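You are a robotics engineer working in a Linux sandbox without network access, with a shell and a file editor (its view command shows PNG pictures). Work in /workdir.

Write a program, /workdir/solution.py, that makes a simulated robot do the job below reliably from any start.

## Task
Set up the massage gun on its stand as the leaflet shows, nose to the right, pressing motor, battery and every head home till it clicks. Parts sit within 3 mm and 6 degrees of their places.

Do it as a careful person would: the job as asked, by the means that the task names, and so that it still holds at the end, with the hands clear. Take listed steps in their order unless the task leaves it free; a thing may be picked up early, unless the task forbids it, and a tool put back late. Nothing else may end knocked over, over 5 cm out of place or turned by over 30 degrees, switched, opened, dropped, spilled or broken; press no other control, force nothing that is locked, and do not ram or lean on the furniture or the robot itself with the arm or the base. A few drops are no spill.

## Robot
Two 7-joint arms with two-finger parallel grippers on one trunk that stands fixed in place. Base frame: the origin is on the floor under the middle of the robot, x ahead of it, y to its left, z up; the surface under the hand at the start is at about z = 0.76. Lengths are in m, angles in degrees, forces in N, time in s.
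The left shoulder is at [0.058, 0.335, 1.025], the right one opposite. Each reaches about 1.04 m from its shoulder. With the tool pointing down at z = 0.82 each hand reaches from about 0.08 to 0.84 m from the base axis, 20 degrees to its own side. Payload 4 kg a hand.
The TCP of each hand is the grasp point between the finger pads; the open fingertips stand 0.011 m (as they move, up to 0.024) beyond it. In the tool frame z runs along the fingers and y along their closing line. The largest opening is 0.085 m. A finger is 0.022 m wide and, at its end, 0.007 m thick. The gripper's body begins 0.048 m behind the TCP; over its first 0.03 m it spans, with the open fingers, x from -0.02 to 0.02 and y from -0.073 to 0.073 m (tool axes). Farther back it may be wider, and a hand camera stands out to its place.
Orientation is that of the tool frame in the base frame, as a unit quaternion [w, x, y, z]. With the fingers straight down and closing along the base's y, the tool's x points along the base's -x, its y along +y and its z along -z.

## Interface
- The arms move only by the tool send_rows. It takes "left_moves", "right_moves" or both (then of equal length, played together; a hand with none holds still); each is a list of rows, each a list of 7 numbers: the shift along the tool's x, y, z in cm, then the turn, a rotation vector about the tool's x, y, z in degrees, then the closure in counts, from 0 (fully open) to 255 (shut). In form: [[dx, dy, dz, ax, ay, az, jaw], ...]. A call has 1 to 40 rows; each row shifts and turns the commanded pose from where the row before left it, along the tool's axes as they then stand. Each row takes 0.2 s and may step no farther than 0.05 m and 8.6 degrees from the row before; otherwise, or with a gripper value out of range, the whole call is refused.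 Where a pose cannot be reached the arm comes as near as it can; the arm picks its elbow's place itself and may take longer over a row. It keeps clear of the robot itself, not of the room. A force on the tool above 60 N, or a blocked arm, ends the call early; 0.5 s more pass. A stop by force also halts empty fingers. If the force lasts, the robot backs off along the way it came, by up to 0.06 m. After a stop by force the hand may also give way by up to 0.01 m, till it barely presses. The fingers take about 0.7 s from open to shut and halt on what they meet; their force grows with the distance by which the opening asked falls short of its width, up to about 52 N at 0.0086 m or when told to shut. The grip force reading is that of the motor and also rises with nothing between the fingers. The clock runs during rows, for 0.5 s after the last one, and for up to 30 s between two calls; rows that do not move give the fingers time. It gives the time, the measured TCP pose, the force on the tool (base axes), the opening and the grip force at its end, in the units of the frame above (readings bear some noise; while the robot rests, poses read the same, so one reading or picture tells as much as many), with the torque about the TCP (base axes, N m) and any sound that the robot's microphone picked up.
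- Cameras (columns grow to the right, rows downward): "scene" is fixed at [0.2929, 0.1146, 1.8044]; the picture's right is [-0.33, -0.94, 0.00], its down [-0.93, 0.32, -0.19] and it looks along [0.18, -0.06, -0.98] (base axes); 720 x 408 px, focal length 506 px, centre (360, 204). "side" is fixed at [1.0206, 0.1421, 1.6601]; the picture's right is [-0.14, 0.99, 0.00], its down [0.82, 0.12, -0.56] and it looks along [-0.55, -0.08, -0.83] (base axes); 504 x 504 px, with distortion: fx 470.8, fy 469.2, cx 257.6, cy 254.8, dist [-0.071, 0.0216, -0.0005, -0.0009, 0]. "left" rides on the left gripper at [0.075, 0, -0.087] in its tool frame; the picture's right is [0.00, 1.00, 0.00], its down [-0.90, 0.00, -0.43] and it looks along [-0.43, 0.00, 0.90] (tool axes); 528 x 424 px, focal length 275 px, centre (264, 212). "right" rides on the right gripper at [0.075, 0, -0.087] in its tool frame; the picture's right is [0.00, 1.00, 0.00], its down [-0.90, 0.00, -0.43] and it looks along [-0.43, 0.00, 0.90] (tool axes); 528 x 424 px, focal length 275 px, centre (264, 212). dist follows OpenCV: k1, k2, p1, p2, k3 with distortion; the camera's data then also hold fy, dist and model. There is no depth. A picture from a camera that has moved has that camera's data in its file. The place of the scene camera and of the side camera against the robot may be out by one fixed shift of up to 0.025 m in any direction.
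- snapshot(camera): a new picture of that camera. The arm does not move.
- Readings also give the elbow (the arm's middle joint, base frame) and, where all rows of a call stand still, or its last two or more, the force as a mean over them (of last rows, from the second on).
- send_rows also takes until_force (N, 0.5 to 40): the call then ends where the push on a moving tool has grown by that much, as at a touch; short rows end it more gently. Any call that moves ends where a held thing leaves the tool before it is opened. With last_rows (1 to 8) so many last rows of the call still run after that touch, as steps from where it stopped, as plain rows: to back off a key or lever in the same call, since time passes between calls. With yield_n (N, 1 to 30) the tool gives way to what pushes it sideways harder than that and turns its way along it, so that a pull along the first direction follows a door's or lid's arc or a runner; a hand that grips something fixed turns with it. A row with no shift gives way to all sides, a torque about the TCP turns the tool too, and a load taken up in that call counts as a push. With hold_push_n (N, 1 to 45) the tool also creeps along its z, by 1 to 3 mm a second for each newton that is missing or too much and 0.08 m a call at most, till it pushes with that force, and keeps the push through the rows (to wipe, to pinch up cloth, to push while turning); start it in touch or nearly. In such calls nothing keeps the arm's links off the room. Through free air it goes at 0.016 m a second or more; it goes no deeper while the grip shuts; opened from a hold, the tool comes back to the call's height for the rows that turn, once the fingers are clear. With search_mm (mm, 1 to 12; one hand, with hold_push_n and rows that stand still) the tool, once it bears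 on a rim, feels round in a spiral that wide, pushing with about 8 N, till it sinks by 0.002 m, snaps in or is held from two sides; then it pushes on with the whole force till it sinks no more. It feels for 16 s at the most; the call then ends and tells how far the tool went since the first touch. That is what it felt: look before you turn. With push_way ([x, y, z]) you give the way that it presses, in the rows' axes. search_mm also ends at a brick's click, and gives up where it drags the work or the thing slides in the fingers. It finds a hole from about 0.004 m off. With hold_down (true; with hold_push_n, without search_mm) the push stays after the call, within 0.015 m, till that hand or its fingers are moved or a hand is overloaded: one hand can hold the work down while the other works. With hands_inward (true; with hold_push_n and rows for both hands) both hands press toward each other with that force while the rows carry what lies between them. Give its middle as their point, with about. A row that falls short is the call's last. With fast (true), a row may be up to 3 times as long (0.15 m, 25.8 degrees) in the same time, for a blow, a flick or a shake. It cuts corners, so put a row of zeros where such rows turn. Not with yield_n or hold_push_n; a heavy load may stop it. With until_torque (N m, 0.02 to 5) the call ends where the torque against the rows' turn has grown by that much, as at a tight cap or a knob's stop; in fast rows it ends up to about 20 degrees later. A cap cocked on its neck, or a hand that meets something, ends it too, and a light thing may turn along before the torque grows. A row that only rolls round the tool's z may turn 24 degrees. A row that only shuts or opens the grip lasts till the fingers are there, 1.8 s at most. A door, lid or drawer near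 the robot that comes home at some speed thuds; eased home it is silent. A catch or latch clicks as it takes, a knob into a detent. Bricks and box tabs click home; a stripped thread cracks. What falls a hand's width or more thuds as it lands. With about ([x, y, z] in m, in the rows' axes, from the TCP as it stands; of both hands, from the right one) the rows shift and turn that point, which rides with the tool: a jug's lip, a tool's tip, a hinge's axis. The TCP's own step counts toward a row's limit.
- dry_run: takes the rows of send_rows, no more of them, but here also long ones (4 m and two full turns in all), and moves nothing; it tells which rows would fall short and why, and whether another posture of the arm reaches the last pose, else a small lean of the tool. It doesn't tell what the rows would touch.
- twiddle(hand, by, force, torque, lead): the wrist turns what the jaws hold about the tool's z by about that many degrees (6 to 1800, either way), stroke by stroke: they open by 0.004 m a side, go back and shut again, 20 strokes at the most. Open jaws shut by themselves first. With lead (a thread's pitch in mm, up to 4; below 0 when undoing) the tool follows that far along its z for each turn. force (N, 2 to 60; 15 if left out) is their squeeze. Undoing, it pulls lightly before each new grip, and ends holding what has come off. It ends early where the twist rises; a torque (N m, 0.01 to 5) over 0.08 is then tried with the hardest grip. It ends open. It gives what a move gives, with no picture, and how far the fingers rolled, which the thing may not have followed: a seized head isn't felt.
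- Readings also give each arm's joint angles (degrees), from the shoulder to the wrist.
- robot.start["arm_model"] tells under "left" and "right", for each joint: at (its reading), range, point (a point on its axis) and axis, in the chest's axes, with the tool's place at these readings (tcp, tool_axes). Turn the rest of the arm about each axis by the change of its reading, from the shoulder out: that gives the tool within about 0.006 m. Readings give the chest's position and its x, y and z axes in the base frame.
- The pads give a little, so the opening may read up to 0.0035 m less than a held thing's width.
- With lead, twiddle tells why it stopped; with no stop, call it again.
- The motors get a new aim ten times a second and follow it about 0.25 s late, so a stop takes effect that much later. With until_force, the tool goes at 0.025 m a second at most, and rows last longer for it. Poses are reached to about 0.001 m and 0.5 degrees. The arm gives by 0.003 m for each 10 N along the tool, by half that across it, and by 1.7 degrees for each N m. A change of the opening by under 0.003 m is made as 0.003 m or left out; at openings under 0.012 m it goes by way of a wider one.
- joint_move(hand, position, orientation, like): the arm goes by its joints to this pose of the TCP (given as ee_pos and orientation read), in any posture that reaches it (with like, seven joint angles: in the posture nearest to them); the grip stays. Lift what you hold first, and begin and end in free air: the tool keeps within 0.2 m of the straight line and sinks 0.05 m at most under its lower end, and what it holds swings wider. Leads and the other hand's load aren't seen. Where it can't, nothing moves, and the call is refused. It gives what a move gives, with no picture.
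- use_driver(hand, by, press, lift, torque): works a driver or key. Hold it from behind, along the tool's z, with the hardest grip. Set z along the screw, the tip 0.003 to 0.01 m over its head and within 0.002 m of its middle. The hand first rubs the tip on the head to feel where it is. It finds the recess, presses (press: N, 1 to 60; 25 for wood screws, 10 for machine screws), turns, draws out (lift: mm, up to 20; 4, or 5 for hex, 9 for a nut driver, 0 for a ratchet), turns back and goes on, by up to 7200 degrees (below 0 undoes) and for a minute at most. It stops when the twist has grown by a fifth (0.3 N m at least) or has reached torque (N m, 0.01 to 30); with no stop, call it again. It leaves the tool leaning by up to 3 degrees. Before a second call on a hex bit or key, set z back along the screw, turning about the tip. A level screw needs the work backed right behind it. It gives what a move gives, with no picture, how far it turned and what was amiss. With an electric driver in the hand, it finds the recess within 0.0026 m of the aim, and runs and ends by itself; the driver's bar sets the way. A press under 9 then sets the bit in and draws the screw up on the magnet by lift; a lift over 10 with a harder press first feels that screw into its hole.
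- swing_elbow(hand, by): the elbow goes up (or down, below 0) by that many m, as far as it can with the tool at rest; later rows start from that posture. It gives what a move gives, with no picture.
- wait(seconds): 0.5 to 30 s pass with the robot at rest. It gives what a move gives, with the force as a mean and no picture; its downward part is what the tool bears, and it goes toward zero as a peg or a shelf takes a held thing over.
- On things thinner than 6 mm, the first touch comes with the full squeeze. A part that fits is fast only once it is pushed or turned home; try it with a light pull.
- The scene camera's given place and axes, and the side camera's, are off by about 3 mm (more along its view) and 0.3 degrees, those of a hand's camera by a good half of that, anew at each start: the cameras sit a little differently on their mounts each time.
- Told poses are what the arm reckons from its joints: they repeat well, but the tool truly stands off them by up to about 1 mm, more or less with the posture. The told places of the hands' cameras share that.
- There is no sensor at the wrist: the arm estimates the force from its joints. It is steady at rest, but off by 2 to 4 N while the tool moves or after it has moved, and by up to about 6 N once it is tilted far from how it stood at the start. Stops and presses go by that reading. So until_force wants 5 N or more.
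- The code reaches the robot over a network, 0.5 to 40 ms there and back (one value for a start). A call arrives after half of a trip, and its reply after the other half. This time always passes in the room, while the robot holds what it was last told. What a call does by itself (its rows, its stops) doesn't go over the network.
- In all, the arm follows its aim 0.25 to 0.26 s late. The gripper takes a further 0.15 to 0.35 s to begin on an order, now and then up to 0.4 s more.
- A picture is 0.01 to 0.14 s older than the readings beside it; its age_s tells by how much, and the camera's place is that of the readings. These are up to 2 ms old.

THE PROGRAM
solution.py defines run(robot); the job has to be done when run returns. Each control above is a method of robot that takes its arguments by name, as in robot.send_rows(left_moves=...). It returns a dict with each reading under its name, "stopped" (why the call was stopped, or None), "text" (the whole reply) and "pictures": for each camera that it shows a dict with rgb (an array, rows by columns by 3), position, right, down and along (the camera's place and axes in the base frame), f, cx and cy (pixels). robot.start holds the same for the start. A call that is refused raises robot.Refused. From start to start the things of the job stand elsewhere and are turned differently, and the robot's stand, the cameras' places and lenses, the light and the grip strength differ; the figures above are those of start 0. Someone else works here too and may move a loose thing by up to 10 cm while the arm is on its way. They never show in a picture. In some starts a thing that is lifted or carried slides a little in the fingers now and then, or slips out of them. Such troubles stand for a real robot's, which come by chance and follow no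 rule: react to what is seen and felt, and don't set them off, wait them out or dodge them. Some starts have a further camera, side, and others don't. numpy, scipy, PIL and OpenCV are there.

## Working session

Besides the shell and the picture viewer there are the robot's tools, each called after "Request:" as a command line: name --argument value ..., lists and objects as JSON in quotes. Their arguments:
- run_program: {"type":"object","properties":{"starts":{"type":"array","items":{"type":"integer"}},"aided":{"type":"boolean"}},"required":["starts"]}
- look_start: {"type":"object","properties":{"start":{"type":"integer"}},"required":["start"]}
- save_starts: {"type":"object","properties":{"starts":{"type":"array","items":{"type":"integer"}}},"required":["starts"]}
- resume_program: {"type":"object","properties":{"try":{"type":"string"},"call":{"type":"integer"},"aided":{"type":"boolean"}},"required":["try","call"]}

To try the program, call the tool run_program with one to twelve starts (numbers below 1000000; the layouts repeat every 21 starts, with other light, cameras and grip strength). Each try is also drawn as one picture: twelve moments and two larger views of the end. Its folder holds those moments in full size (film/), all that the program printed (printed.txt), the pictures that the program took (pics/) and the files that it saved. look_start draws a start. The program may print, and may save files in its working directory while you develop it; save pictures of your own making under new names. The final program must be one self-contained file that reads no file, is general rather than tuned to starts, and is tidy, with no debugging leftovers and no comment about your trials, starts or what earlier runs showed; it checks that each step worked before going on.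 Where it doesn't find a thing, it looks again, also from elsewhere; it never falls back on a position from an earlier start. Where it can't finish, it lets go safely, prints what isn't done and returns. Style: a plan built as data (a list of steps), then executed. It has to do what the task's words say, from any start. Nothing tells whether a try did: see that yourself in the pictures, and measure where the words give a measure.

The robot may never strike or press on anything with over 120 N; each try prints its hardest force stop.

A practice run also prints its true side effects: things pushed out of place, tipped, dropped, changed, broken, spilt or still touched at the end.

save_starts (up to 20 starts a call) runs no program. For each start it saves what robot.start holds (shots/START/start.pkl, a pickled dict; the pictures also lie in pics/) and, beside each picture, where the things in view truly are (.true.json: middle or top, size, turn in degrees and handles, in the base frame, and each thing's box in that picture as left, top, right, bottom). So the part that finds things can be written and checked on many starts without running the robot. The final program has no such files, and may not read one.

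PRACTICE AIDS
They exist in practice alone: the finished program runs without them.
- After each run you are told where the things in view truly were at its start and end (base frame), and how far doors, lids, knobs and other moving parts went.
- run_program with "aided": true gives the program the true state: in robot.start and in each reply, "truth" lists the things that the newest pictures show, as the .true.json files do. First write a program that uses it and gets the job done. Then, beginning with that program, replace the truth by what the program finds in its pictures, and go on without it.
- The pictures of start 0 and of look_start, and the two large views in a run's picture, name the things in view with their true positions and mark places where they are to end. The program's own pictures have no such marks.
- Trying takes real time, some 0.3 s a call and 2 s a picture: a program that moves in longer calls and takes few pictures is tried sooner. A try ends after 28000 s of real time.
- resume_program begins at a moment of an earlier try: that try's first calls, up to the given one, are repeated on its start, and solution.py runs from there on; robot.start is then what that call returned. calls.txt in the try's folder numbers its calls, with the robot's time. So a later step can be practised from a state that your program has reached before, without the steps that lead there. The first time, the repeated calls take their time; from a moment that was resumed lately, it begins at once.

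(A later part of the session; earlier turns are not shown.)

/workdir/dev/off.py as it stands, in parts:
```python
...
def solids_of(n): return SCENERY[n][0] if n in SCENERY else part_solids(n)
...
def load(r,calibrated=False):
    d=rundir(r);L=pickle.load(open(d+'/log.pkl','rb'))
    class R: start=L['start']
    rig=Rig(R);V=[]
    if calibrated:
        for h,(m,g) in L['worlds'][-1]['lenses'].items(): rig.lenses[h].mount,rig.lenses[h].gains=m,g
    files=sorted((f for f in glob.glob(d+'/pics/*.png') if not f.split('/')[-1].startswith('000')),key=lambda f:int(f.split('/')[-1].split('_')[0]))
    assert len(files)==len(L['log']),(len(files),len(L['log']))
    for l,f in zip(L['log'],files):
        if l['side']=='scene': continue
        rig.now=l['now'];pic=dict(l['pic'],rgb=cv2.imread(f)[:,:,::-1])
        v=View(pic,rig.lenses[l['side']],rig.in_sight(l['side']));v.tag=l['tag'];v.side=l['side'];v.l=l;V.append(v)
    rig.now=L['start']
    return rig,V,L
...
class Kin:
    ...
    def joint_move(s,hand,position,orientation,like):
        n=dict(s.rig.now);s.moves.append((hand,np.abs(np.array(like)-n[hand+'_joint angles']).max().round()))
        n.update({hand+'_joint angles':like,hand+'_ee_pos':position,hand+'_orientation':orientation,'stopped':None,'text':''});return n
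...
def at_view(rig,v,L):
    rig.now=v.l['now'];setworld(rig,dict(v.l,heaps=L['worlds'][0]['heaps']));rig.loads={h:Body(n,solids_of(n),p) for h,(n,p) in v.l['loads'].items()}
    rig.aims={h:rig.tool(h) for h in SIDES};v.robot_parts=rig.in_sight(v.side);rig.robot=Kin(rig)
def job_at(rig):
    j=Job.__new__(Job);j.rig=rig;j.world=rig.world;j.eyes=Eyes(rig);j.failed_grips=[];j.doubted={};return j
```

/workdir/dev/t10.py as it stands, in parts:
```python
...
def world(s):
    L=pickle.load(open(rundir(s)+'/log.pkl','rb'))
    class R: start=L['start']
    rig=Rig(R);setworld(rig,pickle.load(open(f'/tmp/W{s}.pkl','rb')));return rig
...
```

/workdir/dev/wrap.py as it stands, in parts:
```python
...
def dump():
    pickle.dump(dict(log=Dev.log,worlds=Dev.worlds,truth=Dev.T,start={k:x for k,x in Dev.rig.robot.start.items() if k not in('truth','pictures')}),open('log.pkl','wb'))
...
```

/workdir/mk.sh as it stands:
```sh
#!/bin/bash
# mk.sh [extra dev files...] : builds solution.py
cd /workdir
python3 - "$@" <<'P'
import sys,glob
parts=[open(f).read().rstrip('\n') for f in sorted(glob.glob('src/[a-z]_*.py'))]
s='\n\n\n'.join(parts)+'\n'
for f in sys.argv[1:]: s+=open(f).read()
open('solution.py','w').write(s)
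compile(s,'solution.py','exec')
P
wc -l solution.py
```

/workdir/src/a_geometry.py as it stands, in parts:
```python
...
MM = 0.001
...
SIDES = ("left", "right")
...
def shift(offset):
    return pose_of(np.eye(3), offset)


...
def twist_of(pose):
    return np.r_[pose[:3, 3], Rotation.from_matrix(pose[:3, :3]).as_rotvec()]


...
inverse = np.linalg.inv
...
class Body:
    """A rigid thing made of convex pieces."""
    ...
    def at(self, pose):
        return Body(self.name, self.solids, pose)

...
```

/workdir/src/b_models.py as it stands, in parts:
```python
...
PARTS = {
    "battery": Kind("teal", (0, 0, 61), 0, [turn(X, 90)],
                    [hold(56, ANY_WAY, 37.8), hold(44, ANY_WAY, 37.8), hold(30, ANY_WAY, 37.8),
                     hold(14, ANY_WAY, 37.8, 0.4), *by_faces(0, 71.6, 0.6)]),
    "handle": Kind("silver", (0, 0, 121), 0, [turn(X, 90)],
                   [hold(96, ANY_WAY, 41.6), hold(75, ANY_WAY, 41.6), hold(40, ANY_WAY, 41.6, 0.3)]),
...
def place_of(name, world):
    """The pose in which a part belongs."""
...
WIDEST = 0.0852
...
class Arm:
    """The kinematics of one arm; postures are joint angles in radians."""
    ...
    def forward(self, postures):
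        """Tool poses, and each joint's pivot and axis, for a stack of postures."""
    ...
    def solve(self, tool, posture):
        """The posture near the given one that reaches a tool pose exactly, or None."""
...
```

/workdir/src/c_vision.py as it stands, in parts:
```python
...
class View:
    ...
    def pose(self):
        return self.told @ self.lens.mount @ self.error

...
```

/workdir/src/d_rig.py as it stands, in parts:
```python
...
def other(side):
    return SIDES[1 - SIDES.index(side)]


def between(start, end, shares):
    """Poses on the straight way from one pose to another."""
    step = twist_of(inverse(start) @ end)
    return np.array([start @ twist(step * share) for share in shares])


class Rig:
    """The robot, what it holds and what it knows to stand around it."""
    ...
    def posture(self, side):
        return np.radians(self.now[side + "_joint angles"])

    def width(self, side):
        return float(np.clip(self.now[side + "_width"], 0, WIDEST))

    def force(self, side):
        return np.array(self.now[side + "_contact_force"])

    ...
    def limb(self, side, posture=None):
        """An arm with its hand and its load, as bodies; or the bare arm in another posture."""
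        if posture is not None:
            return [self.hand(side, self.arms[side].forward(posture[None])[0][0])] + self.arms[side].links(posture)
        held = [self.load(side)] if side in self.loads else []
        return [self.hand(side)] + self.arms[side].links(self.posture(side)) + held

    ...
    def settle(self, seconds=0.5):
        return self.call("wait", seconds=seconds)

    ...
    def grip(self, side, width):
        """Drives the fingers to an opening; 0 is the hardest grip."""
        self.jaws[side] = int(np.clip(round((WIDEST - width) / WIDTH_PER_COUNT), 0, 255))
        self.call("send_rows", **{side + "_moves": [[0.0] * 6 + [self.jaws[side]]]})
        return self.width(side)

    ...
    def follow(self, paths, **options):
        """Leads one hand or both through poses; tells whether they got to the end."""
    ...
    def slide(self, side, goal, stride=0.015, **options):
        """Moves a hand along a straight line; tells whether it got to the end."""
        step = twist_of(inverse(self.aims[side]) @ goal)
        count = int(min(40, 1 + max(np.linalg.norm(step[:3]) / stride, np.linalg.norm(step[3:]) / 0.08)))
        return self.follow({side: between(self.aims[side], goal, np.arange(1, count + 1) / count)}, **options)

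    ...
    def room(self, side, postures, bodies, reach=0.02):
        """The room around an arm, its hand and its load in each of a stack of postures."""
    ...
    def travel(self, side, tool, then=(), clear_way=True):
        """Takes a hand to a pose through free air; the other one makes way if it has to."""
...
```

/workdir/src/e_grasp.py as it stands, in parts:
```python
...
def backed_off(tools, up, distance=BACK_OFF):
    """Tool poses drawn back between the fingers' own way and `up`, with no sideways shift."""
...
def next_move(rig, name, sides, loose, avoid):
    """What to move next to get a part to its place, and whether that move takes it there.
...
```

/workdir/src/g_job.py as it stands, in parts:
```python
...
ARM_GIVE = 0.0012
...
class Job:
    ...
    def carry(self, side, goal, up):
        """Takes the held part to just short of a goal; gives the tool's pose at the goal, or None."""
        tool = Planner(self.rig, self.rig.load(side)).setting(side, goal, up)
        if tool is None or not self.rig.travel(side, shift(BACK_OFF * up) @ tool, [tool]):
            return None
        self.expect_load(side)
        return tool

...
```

```bash
cd /workdir; for s in 0 3 5 8 10 11 13; do echo == $s; grep -B3 -m1 "refused" runs/013_start$s/notes.txt | cut -c1-150; n=$(grep -m1 refused runs/013_start$s/notes.txt | sed 's/\[\([0-9]*\) .*/\1/'); sed -n "$((n-3)),$((n+2))p" runs/013_start$s/calls.txt | tr '\n' ';'; echo; grep -c refused runs/013_start$s/notes.txt; done; head -3 runs/013_start0/calls.txt
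```

```text
== 0
[198 360s] !! the ball hasn't gone home
[204 366s] locate ball q0.51 err[1.1 -1.8 4.4] t113/93
[204 366s] next_move ball direct r0.3 p15 z39 w46+20
[207 368s] !! joint_move was refused: it found no way there; nothing moved
204 365.9 s snapshot;205 367.1 s send_rows;206 368.1 s joint_move;207 369.2 s joint_move;208 370.3 s wait;209 370.3 s snapshot;
12
== 3
[64 140s] locate battery q0.36 err[-0.1 0.0 -0.9] t90/90
[64 140s] next_move battery direct r1.2 p60 z52 w38+20
[71 157s] grasp battery w37.6/38 err[-0.1 -0.3 -0.9] t90/90
[75 162s] !! joint_move was refused: it found no way there; nothing moved
72 159.9 s send_rows;73 160.9 s wait;74 162.5 s joint_move;75 163.6 s wait;76 165.4 s joint_move;77 168.0 s joint_move;
21
== 5
[103 210s] locate fork q0.60 err[0.6 0.3 -0.5] t100/101
[103 210s] next_move handle direct l0.2 p15 z82 w42+20
[113 227s] grasp handle w42.0/42 err[0.4 0.5 -0.7] t0/0
[123 240s] !! joint_move was refused: it found no way there; nothing moved
120 235.8 s snapshot;121 238.0 s joint_move;122 240.2 s joint_move;123 242.3 s send_rows;124 243.4 s wait;125 243.4 s snapshot;
11
== 8
[43 105s] locate battery q0.45 err[-0.7 1.9 -0.6] t90/90
[43 105s] next_move battery DETOUR r5.3 p90 z56 w38+7
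[53 128s] grasp battery w37.2/38 err[-2.3 1.8 -0.5] t90/90
[57 134s] !! joint_move was refused: it found no way there; nothing moved
54 130.9 s send_rows;55 131.9 s wait;56 133.6 s joint_move;57 134.7 s wait;58 136.1 s wait;59 137.5 s wait;
81
== 10
[152 364s] locate flat q0.46 err[-0.1 -0.2 0.7] t74/75
[152 364s] next_move battery DETOUR r3.7 p90 z44 w38+20
[161 387s] grasp battery w37.6/38 err[0.2 1.1 0.2] t90/90
[166 398s] !! joint_move was refused: it found no way there; nothing moved
163 392.2 s wait;164 393.5 s joint_move;165 397.9 s joint_move;166 398.9 s wait;167 400.3 s wait;168 401.7 s wait;
81
== 11
[340 646s] !! the ball hasn't gone home
[350 660s] locate ball q0.20 err[-0.8 -0.5 3.0] t107/93
[350 660s] next_move ball direct r0.2 p15 z39 w46+20
[353 666s] !! joint_move was refused: it found no way there; nothing moved
350 660.0 s snapshot;351 663.7 s send_rows;352 666.1 s joint_move;353 668.8 s joint_move;354 669.8 s wait;355 669.9 s snapshot;
11
== 13
[550 991s] locate cushion q0.77 err[-0.1 0.6 -2.1] t0/0
[550 991s] next_move wedge direct r2.1 p45 z30 w24+20
[561 1012s] grasp wedge w23.5/24 err[-0.9 1.2 -0.2] t0/0
[564 1016s] !! joint_move was refused: it found no way there; nothing moved
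561 1011.5 s send_rows;562 1014.4 s send_rows;563 1015.5 s wait;564 1016.7 s wait;565 1018.0 s wait;566 1019.2 s wait;
9
1 6.3 s joint_move
2 7.3 s wait
3 7.3 s snapshot
```

```bash
cd /workdir; cat > dev/t17.py <<'E'
# replay the legs after the last picture before a refusal
exec(open('/workdir/dev/off.py').read())
run,call,name=sys.argv[1],int(sys.argv[2]),sys.argv[3]
rig,V,L=load(run,True)
vs=[v for v in V if v.l['call']<call and v.tag.startswith('inspect')]
v=vs[-1];at_view(rig,v,L);j=job_at(rig)
g=[x for x in V if x.l['call']>v.l['call']][0]
w=g.l['world']
for n in w:
    if n in PARTS: rig.world[n]=Body(n,solids_of(n),w[n])
j.eyes.seated=[]
sw=Rig.swing
def show(self,side,a,b):
    T=self.arms[side].forward(np.linspace(a,b,30))[0];way=T[:,:3,3]
    print(side,np.degrees(a).round(),'->',np.degrees(b).round(),way[0],way[-1],'stray %.3f sag %.3f'%(np.linalg.norm(way-np.linspace(way[0],way[-1],30),axis=1).max(),way[[0,-1],2].min()-way[:,2].min()),'room other %.3f'%self.room(side,np.linspace(a,b,30),self.limb(other(side)),0.2).min(),'z',T[-1,:3,2])
    sw(self,side,a,b)
Rig.swing=show
sides=SIDES if name!='ball' else ['right']
m,d=next_move(rig,name,sides,[n for n in PARTS if n in rig.world],[])
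print(m.cost,m.side,d)
tool=rig.world[name].pose@m.grip
def setpose(side,tool):
    q=rig.arms[side].solve(tool,rig.posture(side));x,y,z,w=Rotation.from_matrix(tool[:3,:3]).as_quat()
    rig.now=dict(rig.now,**{side+'_joint angles':np.degrees(q),side+'_ee_pos':tool[:3,3],side+'_orientation':[w,x,y,z]})
rig.now=dict(rig.now,**{m.side+'_width':m.opening})
print(rig.travel(m.side,backed_off(tool,Z,m.run_up),[tool,shift(m.lift)@tool]))
if len(sys.argv)>4:
    print('lift');setpose(m.side,shift(m.lift)@tool);rig.now[m.side+'_width']=m.width
    rig.loads[m.side]=rig.world.pop(name).at(inverse(m.grip))
    j.expect_load=lambda s:None
    print(j.carry(m.side,place_of(name,rig.world) if d else m.goal,Z) is not None)
E
export OMP_NUM_THREADS=1; python3 dev/t17.py 013_start0 207 ball; python3 dev/t17.py 013_start3 75 battery 1;python3 dev/t17.py 013_start8 57 battery 1;python3 dev/t17.py 013_start10 166 battery 1; python3 dev/t17.py 013_start13 564 wedge 1
```

```text
0.28886956030110056 right True
right [  8.  35.  -0.  74. -42.  70. -84.] -> [  8.  33.   0.  72. -41.  73. -87.] [ 0.59 -0.06  1.03] [ 0.59 -0.06  1.06] stray 0.000 sag 0.000 room other 0.072 z [ 0.    0.64 -0.77]
right [  8.  33.   0.  72. -41.  73. -87.] -> [ -18.   62.  -16.  113.  -95.   87. -146.] [ 0.59 -0.06  1.06] [ 0.54 -0.09  0.98] stray 0.067 sag 0.000 room other 0.062 z [0.27 0.94 0.2 ]
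right [ -18.   62.  -16.  113.  -95.   87. -146.] -> [ -18.   67.  -15.  110.  -94.   87. -145.] [ 0.54 -0.09  0.98] [ 0.55 -0.09  0.95] stray 0.000 sag 0.000 room other 0.098 z [0.27 0.94 0.2 ]
True
1.173029689194876 right True
right [-39.  57. -16.  50.   6.  85.  26.] -> [-18.  35.  26. 113. -79.  29. -72.] [ 0.57 -0.62  0.87] [ 0.54 -0.59  0.85] stray 0.116 sag 0.000 room other 0.200 z [ 0.5  -0.06 -0.87]
True
lift
right [-17.  36.  27. 110. -76.  30. -77.] -> [-14.  29.  33. 109. -63.  35. -89.] [ 0.56 -0.6   0.85] [ 0.54 -0.6   0.91] stray 0.002 sag 0.000 room other 0.200 z [ 0.5  -0.06 -0.87]
right [-14.  29.  33. 109. -63.  35. -89.] -> [ 36.  34.  -1. 111. -90. -52.  42.] [ 0.54 -0.6   0.91] [ 0.63 -0.22  0.96] stray 0.093 sag 0.001 room other 0.200 z [ 0.75 -0.43 -0.5 ]
right [ 36.  34.  -1. 111. -90. -52.  42.] -> [ 35.  42.   0. 110. -83. -52.  32.] [ 0.63 -0.22  0.96] [ 0.64 -0.22  0.9 ] stray 0.001 sag 0.000 room other 0.200 z [ 0.75 -0.43 -0.5 ]
True
5.346777226408883 right False
right [  -5.   51.  -21.   67. -140.  -35. -117.] -> [  -7.   43.  -26.   65. -144.  -45. -112.] [ 0.83 -0.3   0.9 ] [ 0.81 -0.3   1.  ] stray 0.003 sag 0.000 room other 0.200 z [ 0.56 -0.06 -0.83]
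right [  -7.   43.  -26.   65. -144.  -45. -112.] -> [ 20.  52.  38.  62. -38.  41. -77.] [ 0.81 -0.3   1.  ] [ 0.84 -0.31  0.94] stray 0.171 sag 0.000 room other 0.200 z [ 0.57 -0.06 -0.82]
right [  -7.   43.  -26.   65. -144.  -45. -112.] -> [  6.  47.   6.  64. -91.  -2. -94.] [ 0.81 -0.3   1.  ] [ 0.95 -0.3   1.09] stray 0.060 sag 0.000 room other 0.200 z [ 0.94 -0.02 -0.35]
right [  6.  47.   6.  64. -91.  -2. -94.] -> [ 20.  52.  38.  62. -38.  41. -77.] [ 0.95 -0.3   1.09] [ 0.84 -0.31  0.94] stray 0.059 sag 0.000 room other 0.200 z [ 0.57 -0.06 -0.82]
right [ 20.  52.  38.  62. -38.  41. -77.] -> [ 17.  61.  34.  61. -41.  33. -75.] [ 0.84 -0.31  0.94] [ 0.87 -0.31  0.84] stray 0.003 sag 0.000 room other 0.200 z [ 0.57 -0.06 -0.82]
True
lift
right [ 15.  65.  37.  48. -40.  40. -80.] -> [ 18.  52.  41.  48. -36.  54. -82.] [ 0.9  -0.31  0.86] [ 0.86 -0.31  1.02] stray 0.006 sag 0.000 room other 0.200 z [ 0.57 -0.06 -0.82]
right [ 18.  52.  41.  48. -36.  54. -82.] -> [  -2.   69.  -16.   26. -150.  -87.   -6.] [ 0.86 -0.31  1.02] [ 0.76 -0.4   0.86] stray 0.322 sag 0.000 room other 0.200 z [ 0.   -0.26 -0.97]
right [ 18.  52.  41.  48. -36.  54. -82.] -> [  8.  60.  13.  37. -93. -17. -44.] [ 0.86 -0.31  1.02] [ 1.03 -0.37  1.17] stray 0.118 sag 0.000 room other 0.200 z [ 0.96 -0.28 -0.07]
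right [  8.  60.  13.  37. -93. -17. -44.] -> [  -2.   69.  -16.   26. -150.  -87.   -6.] [ 1.03 -0.37  1.17] [ 0.76 -0.4   0.86] stray 0.109 sag 0.000 room other 0.200 z [ 0.   -0.26 -0.97]
True
3.680505378375337 right False
left [ 40.  58.  17.  59. -50.  29. -94.] -> [ 10.  14.  47.  85. -10.  86. -98.] [ 0.73 -0.18  0.88] [0.42 0.5  1.1 ] stray 0.139 sag 0.000 room other 0.200 z [ 0.  0. -1.]
left [ 40.  58.  17.  59. -50.  29. -94.] -> [ 25.  36.  32.  72. -30.  58. -96.] [ 0.73 -0.18  0.88] [0.7  0.21 1.  ] stray 0.033 sag 0.000 room other 0.200 z [ 0.35 -0.13 -0.93]
left [ 25.  36.  32.  72. -30.  58. -96.] -> [ 10.  14.  47.  85. -10.  86. -98.] [0.7  0.21 1.  ] [0.42 0.5  1.1 ] stray 0.041 sag 0.000 room other 0.200 z [ 0.  0. -1.]
right [  9.  14.  45.  84. -10.  86. -99.] -> [  0.  70.  -0.  22. -18.  87.  -4.] [ 0.42 -0.5   1.1 ] [ 0.78 -0.23  0.87] stray 0.065 sag 0.000 room other 0.200 z [ 0.03  0.31 -0.95]
True
lift
right [  2.  70.   0.  20. -18.  87.  -6.] -> [  2.  63.  -0.  18. -18.  96.  -9.] [ 0.78 -0.21  0.87] [ 0.75 -0.21  0.97] stray 0.002 sag 0.000 room other 0.200 z [ 0.03  0.31 -0.95]
right [  2.  63.  -0.  18. -18.  96.  -9.] -> [   1.   71.  -16.   22. -150.  -90.   -8.] [ 0.75 -0.21  0.97] [ 0.77 -0.36  0.86] stray 0.438 sag 0.000 room other 0.200 z [ 0.   -0.26 -0.97]
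right [  2.  63.  -0.  18. -18.  96.  -9.] -> [  2.  67.  -8.  20. -84.   3.  -8.] [ 0.75 -0.21  0.97] [ 1.07 -0.26  1.23] stray 0.145 sag 0.000 room other 0.200 z [0.99 0.13 0.06]
right [  2.  63.  -0.  18. -18.  96.  -9.] -> [  2.  65.  -4.  19. -51.  50.  -8.] [ 0.75 -0.21  0.97] [ 0.96 -0.1   1.12] stray 0.037 sag 0.000 room other 0.200 z [ 0.66  0.66 -0.37]
right [  2.  65.  -4.  19. -51.  50.  -8.] -> [  2.  67.  -8.  20. -84.   3.  -8.] [ 0.96 -0.1   1.12] [ 1.07 -0.26  1.23] stray 0.044 sag 0.000 room other 0.200 z [0.99 0.13 0.06]
right [  2.  67.  -8.  20. -84.   3.  -8.] -> [   1.   71.  -16.   22. -150.  -90.   -8.] [ 1.07 -0.26  1.23] [ 0.77 -0.36  0.86] stray 0.153 sag 0.000 room other 0.200 z [ 0.   -0.26 -0.97]
right [  2.  67.  -8.  20. -84.   3.  -8.] -> [   1.   69.  -12.   21. -117.  -43.   -8.] [ 1.07 -0.26  1.23] [ 1.01 -0.43  1.05] stray 0.045 sag 0.000 room other 0.200 z [ 0.78 -0.46 -0.42]
right [   1.   69.  -12.   21. -117.  -43.   -8.] -> [   1.   71.  -16.   22. -150.  -90.   -8.] [ 1.01 -0.43  1.05] [ 0.77 -0.36  0.86] stray 0.042 sag 0.000 room other 0.200 z [ 0.   -0.26 -0.97]
True
1.8144914902339864 left True
left [41. 45. -0. 81. 42. 70. 59.] -> [20. 54.  0. 52.  6. 88. 25.] [0.57 0.14 0.9 ] [0.61 0.17 0.89] stray 0.015 sag 0.003 room other 0.200 z [-0.18  0.18 -0.97]
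True
lift
left [19. 53.  0. 54.  6. 86. 25.] -> [20. 45. -0. 51.  6. 98. 25.] [0.6  0.17 0.89] [0.58 0.17 0.99] stray 0.002 sag 0.000 room other 0.200 z [-0.18  0.18 -0.97]
left [20. 45. -0. 51.  6. 98. 25.] -> [37. 50. -0. 41. 10. 97. 54.] [0.58 0.17 0.99] [0.57 0.02 0.99] stray 0.007 sag 0.000 room other 0.200 z [-0.    0.22 -0.97]
left [37. 50. -0. 41. 10. 97. 54.] -> [53. 55.  0. 30. 15. 97. 84.] [0.57 0.02 0.99] [ 0.51 -0.14  1.  ] stray 0.007 sag 0.000 room other 0.148 z [ 0.18  0.18 -0.97]
left [53. 55.  0. 30. 15. 97. 84.] -> [52. 59. -0. 39. 15. 84. 82.] [ 0.51 -0.14  1.  ] [ 0.53 -0.14  0.9 ] stray 0.003 sag 0.000 room other 0.121 z [ 0.18  0.18 -0.97]
True
```

```bash
cd /workdir; cat > dev/x1.py <<'E'


def run(robot):
    import pickle
    np.set_printoptions(precision=2,suppress=True,linewidth=200)
    st=dict(robot.start)
    print('keys',[k for k in st if 'model' in k])
    rig=Rig(robot);side='right';arm=rig.arms[side]
    q0=rig.posture(side);print(np.degrees(q0).round())
    def go(q,like=True):
        T=arm.forward(q[None])[0][0];x,y,z,w=Rotation.from_matrix(T[:3,:3]).as_quat().tolist()
        try:
            rig.now=robot.joint_move(hand=side,position=T[:3,3].tolist(),orientation=[w,x,y,z],**({'like':np.degrees(q).tolist()} if like else {}))
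            return f"ok {T[:3,3]} {np.degrees(rig.posture(side)-q).round()}"
        except robot.Refused as e: return f"NO {T[:3,3]} {str(e)[:40]}"
    def test(tag,q,like=True):
        r=go(q,like);print(tag,np.degrees(q).round(),r)
        if r[:2]=='ok':
            b=go(q0)
            if b[:2]!='ok' or np.abs(rig.posture(side)-q0).max()>0.1: print('   back',b)
    q1=np.radians([2,67,-8,20,-84,3,-8])
    test('same',q1)
    for s in (0.25,0.5,0.75,0.9): test(s,q0+s*(q1-q0))
    test('up',q1+np.radians([0,-25,0,0,0,0,0]))
    test('in',q1+np.radians([0,-30,0,50,0,0,0]))
    test('in j6 30',q1+np.radians([0,-30,0,50,0,27,0]))
    test('in j6 -30',q1+np.radians([0,-30,0,50,0,-33,0]))
    test('j6 -20',q1+np.radians([0,0,0,0,0,-23,0]))
    test('j6 -45',q1+np.radians([0,0,0,0,0,-48,0]))
    test('j4 40',q1+np.radians([0,-10,0,20,0,0,0]))
    test('nolike',q1,False)
E
./mk.sh dev/x1.py
```

```text
2003 solution.py
```

Request:
resume_program --try "013_start10" --call 165

```text
start 10: the program ran to its end; ended at 441 s after 20 calls; force stops 0; side effects: gun battery is still touched; picture: runs/014_start10/film.png
truly, at the start (base frame, m): gun stand middle [0.665, 0.087, 0.79], turned 106.0 degrees; gun handle middle [0.598, -0.117, 0.836], turned 10.0 degrees; gun motor middle [0.62, 0.336, 0.819], turned -90.0 degrees; spare battery middle [0.772, -0.206, 0.793], turned 85.0 degrees; flat head middle [0.732, -0.139, 0.789], turned -126.0 degrees; bullet head middle [0.654, -0.176, 0.786], turned 162.0 degrees; fork head middle [0.566, -0.213, 0.775], turned 158.0 degrees; wedge head middle [0.698, 0.366, 0.814], turned 0.0 degrees; thumb head middle [0.773, 0.286, 0.814], turned 0.0 degrees; cushion head middle [0.698, 0.286, 0.812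], turned 0.0 degrees; ball head middle [0.773, 0.366, 0.818], turned 0.0 degrees; drying board middle [0.697, 0.076, 0.779], turned -90.0 degrees; red gym shorts middle [0.702, 0.566, 0.79], its own corners (two of the hem, then the upper outer ends) [[0.658, 0.454, 0.785], [0.631, 0.568, 0.761], [0.778, 0.602, 0.762], [0.678, 0.432, 0.767]], the middle of its top edge [0.825, 0.532, 0.776], 19% lying open
truly, at the end (base frame, m): gun stand middle [0.679, 0.082, 0.79], turned -98.0 degrees; gun handle middle [0.599, -0.117, 0.836], turned 11.0 degrees; gun motor middle [0.62, 0.336, 0.819], turned -90.0 degrees; spare battery middle [0.964, -0.081, 1.11], turned -155.0 degrees; flat head middle [0.732, -0.139, 0.789], turned -126.0 degrees; bullet head middle [0.654, -0.176, 0.786], turned 162.0 degrees; fork head middle [0.566, -0.213, 0.775], turned 157.0 degrees; wedge head middle [0.698, 0.366, 0.814], turned 0.0 degrees; thumb head middle [0.773, 0.286, 0.814], turned 0.0 degrees; cushion head middle [0.698, 0.286, 0.812], turned 0.0 degrees; ball head middle [0.773, 0.366, 0.818], turned 0.0 degrees; A-marked box front latch middle [0.833, -0.073, 0.911], turned to 165.0 degrees (shut 0.0, open 165.0); grey latch tongue middle [0.823, -0.073, 0.904], turned to 0.0 degrees (shut 0.0, open 20.0); grey latch tongue middle [1.124, -0.073, 0.904], turned to 0.0 degrees (shut 0.0, open 20.0); A-marked box middle [0.974, -0.073, 0.848], turned 0.0 degrees; red gym shorts middle [0.702, 0.566, 0.79], its own corners (two of the hem, then the upper outer ends) [[0.658, 0.454, 0.785], [0.631, 0.568, 0.761], [0.778, 0.602, 0.762], [0.678, 0.432, 0.767]], the middle of its top edge [0.825, 0.532, 0.776], 19% lying open
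truly, parts that move: grey latch tongue turns from 0 (shut) to 20 (open) degrees: 0 at the start, 0 to 0 on the way, 0 at the end; A-marked box front latch turns from 0 (shut) to 165 (open) degrees: 165 at the start, 165 to 165 on the way, 165 at the end; kitchen scale tare button slides from 0 (shut) to 2 (open) mm: -0 at the start, -0 to -0 on the way, -0 at the end; collar grip turns from 0 (shut) to 40 (open) degrees: -0 at the start, -0 to -0 on the way, -0 at the end; grey latch tongue turns from 0 (shut) to 20 (open) degrees: 0 at the start, 0 to 0 on the way, 0 at the end; grey latch tongue turns from 0 (shut) to 20 (open) degrees: 0 at the start, 0 to 0 on the way, 0 at the end
keys ['arm_model']
[  1.  65.  -7.  20. -48.  49.  -9.]
same [  2.  67.  -8.  20. -84.   3.  -8.] NO [ 1.07 -0.25  1.23] it found no way there; nothing moved
0.25 [  1.  65.  -7.  20. -57.  37.  -9.] ok [ 1.   -0.12  1.17] [-1.  0. -3. -0.  4. -0. -1.]
0.5 [  2.  66.  -8.  20. -66.  26.  -8.] ok [ 1.03 -0.15  1.2 ] [-0.  0. -2.  0.  2. -1. -0.]
0.75 [  2.  66.  -8.  20. -75.  14.  -8.] ok [ 1.05 -0.19  1.22] [-1.  0. -5.  0.  4. -1.  1.]
0.9 [  2.  67.  -8.  20. -80.   8.  -8.] ok [ 1.06 -0.23  1.23] [-1.  0. -6.  0.  2. -1.  4.]
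up [  2.  42.  -8.  20. -84.   3.  -8.] NO [ 0.89 -0.25  1.63] it found no way there; nothing moved
in [  2.  37.  -8.  70. -84.   3.  -8.] ok [ 0.9  -0.2   1.18] [ 0. -0.  0.  0.  2. -0. -2.]
in j6 30 [  2.  37.  -8.  70. -84.  30.  -8.] ok [ 0.83 -0.07  1.19] [-0.  0. -0. -0.  1.  0. -0.]
in j6 -30 [  2.  37.  -8.  70. -84. -30.  -8.] NO [ 0.89 -0.38  1.2 ] it found no way there; nothing moved
j6 -20 [  2.  67.  -8.  20. -84. -20.  -8.] NO [ 1.06 -0.37  1.22] it found no way there; nothing moved
j6 -45 [  2.  67.  -8.  20. -84. -45.  -8.] NO [ 1.   -0.49  1.22] it found no way there; nothing moved
j4 40 [  2.  57.  -8.  40. -84.   3.  -8.] NO [ 1.02 -0.22  1.18] it found no way there; nothing moved
nolike [  2.  67.  -8.  20. -84.   3.  -8.] ok [ 1.07 -0.25  1.23] [ -2.   1. -13.  -0.  64.  -2. -52.]
```

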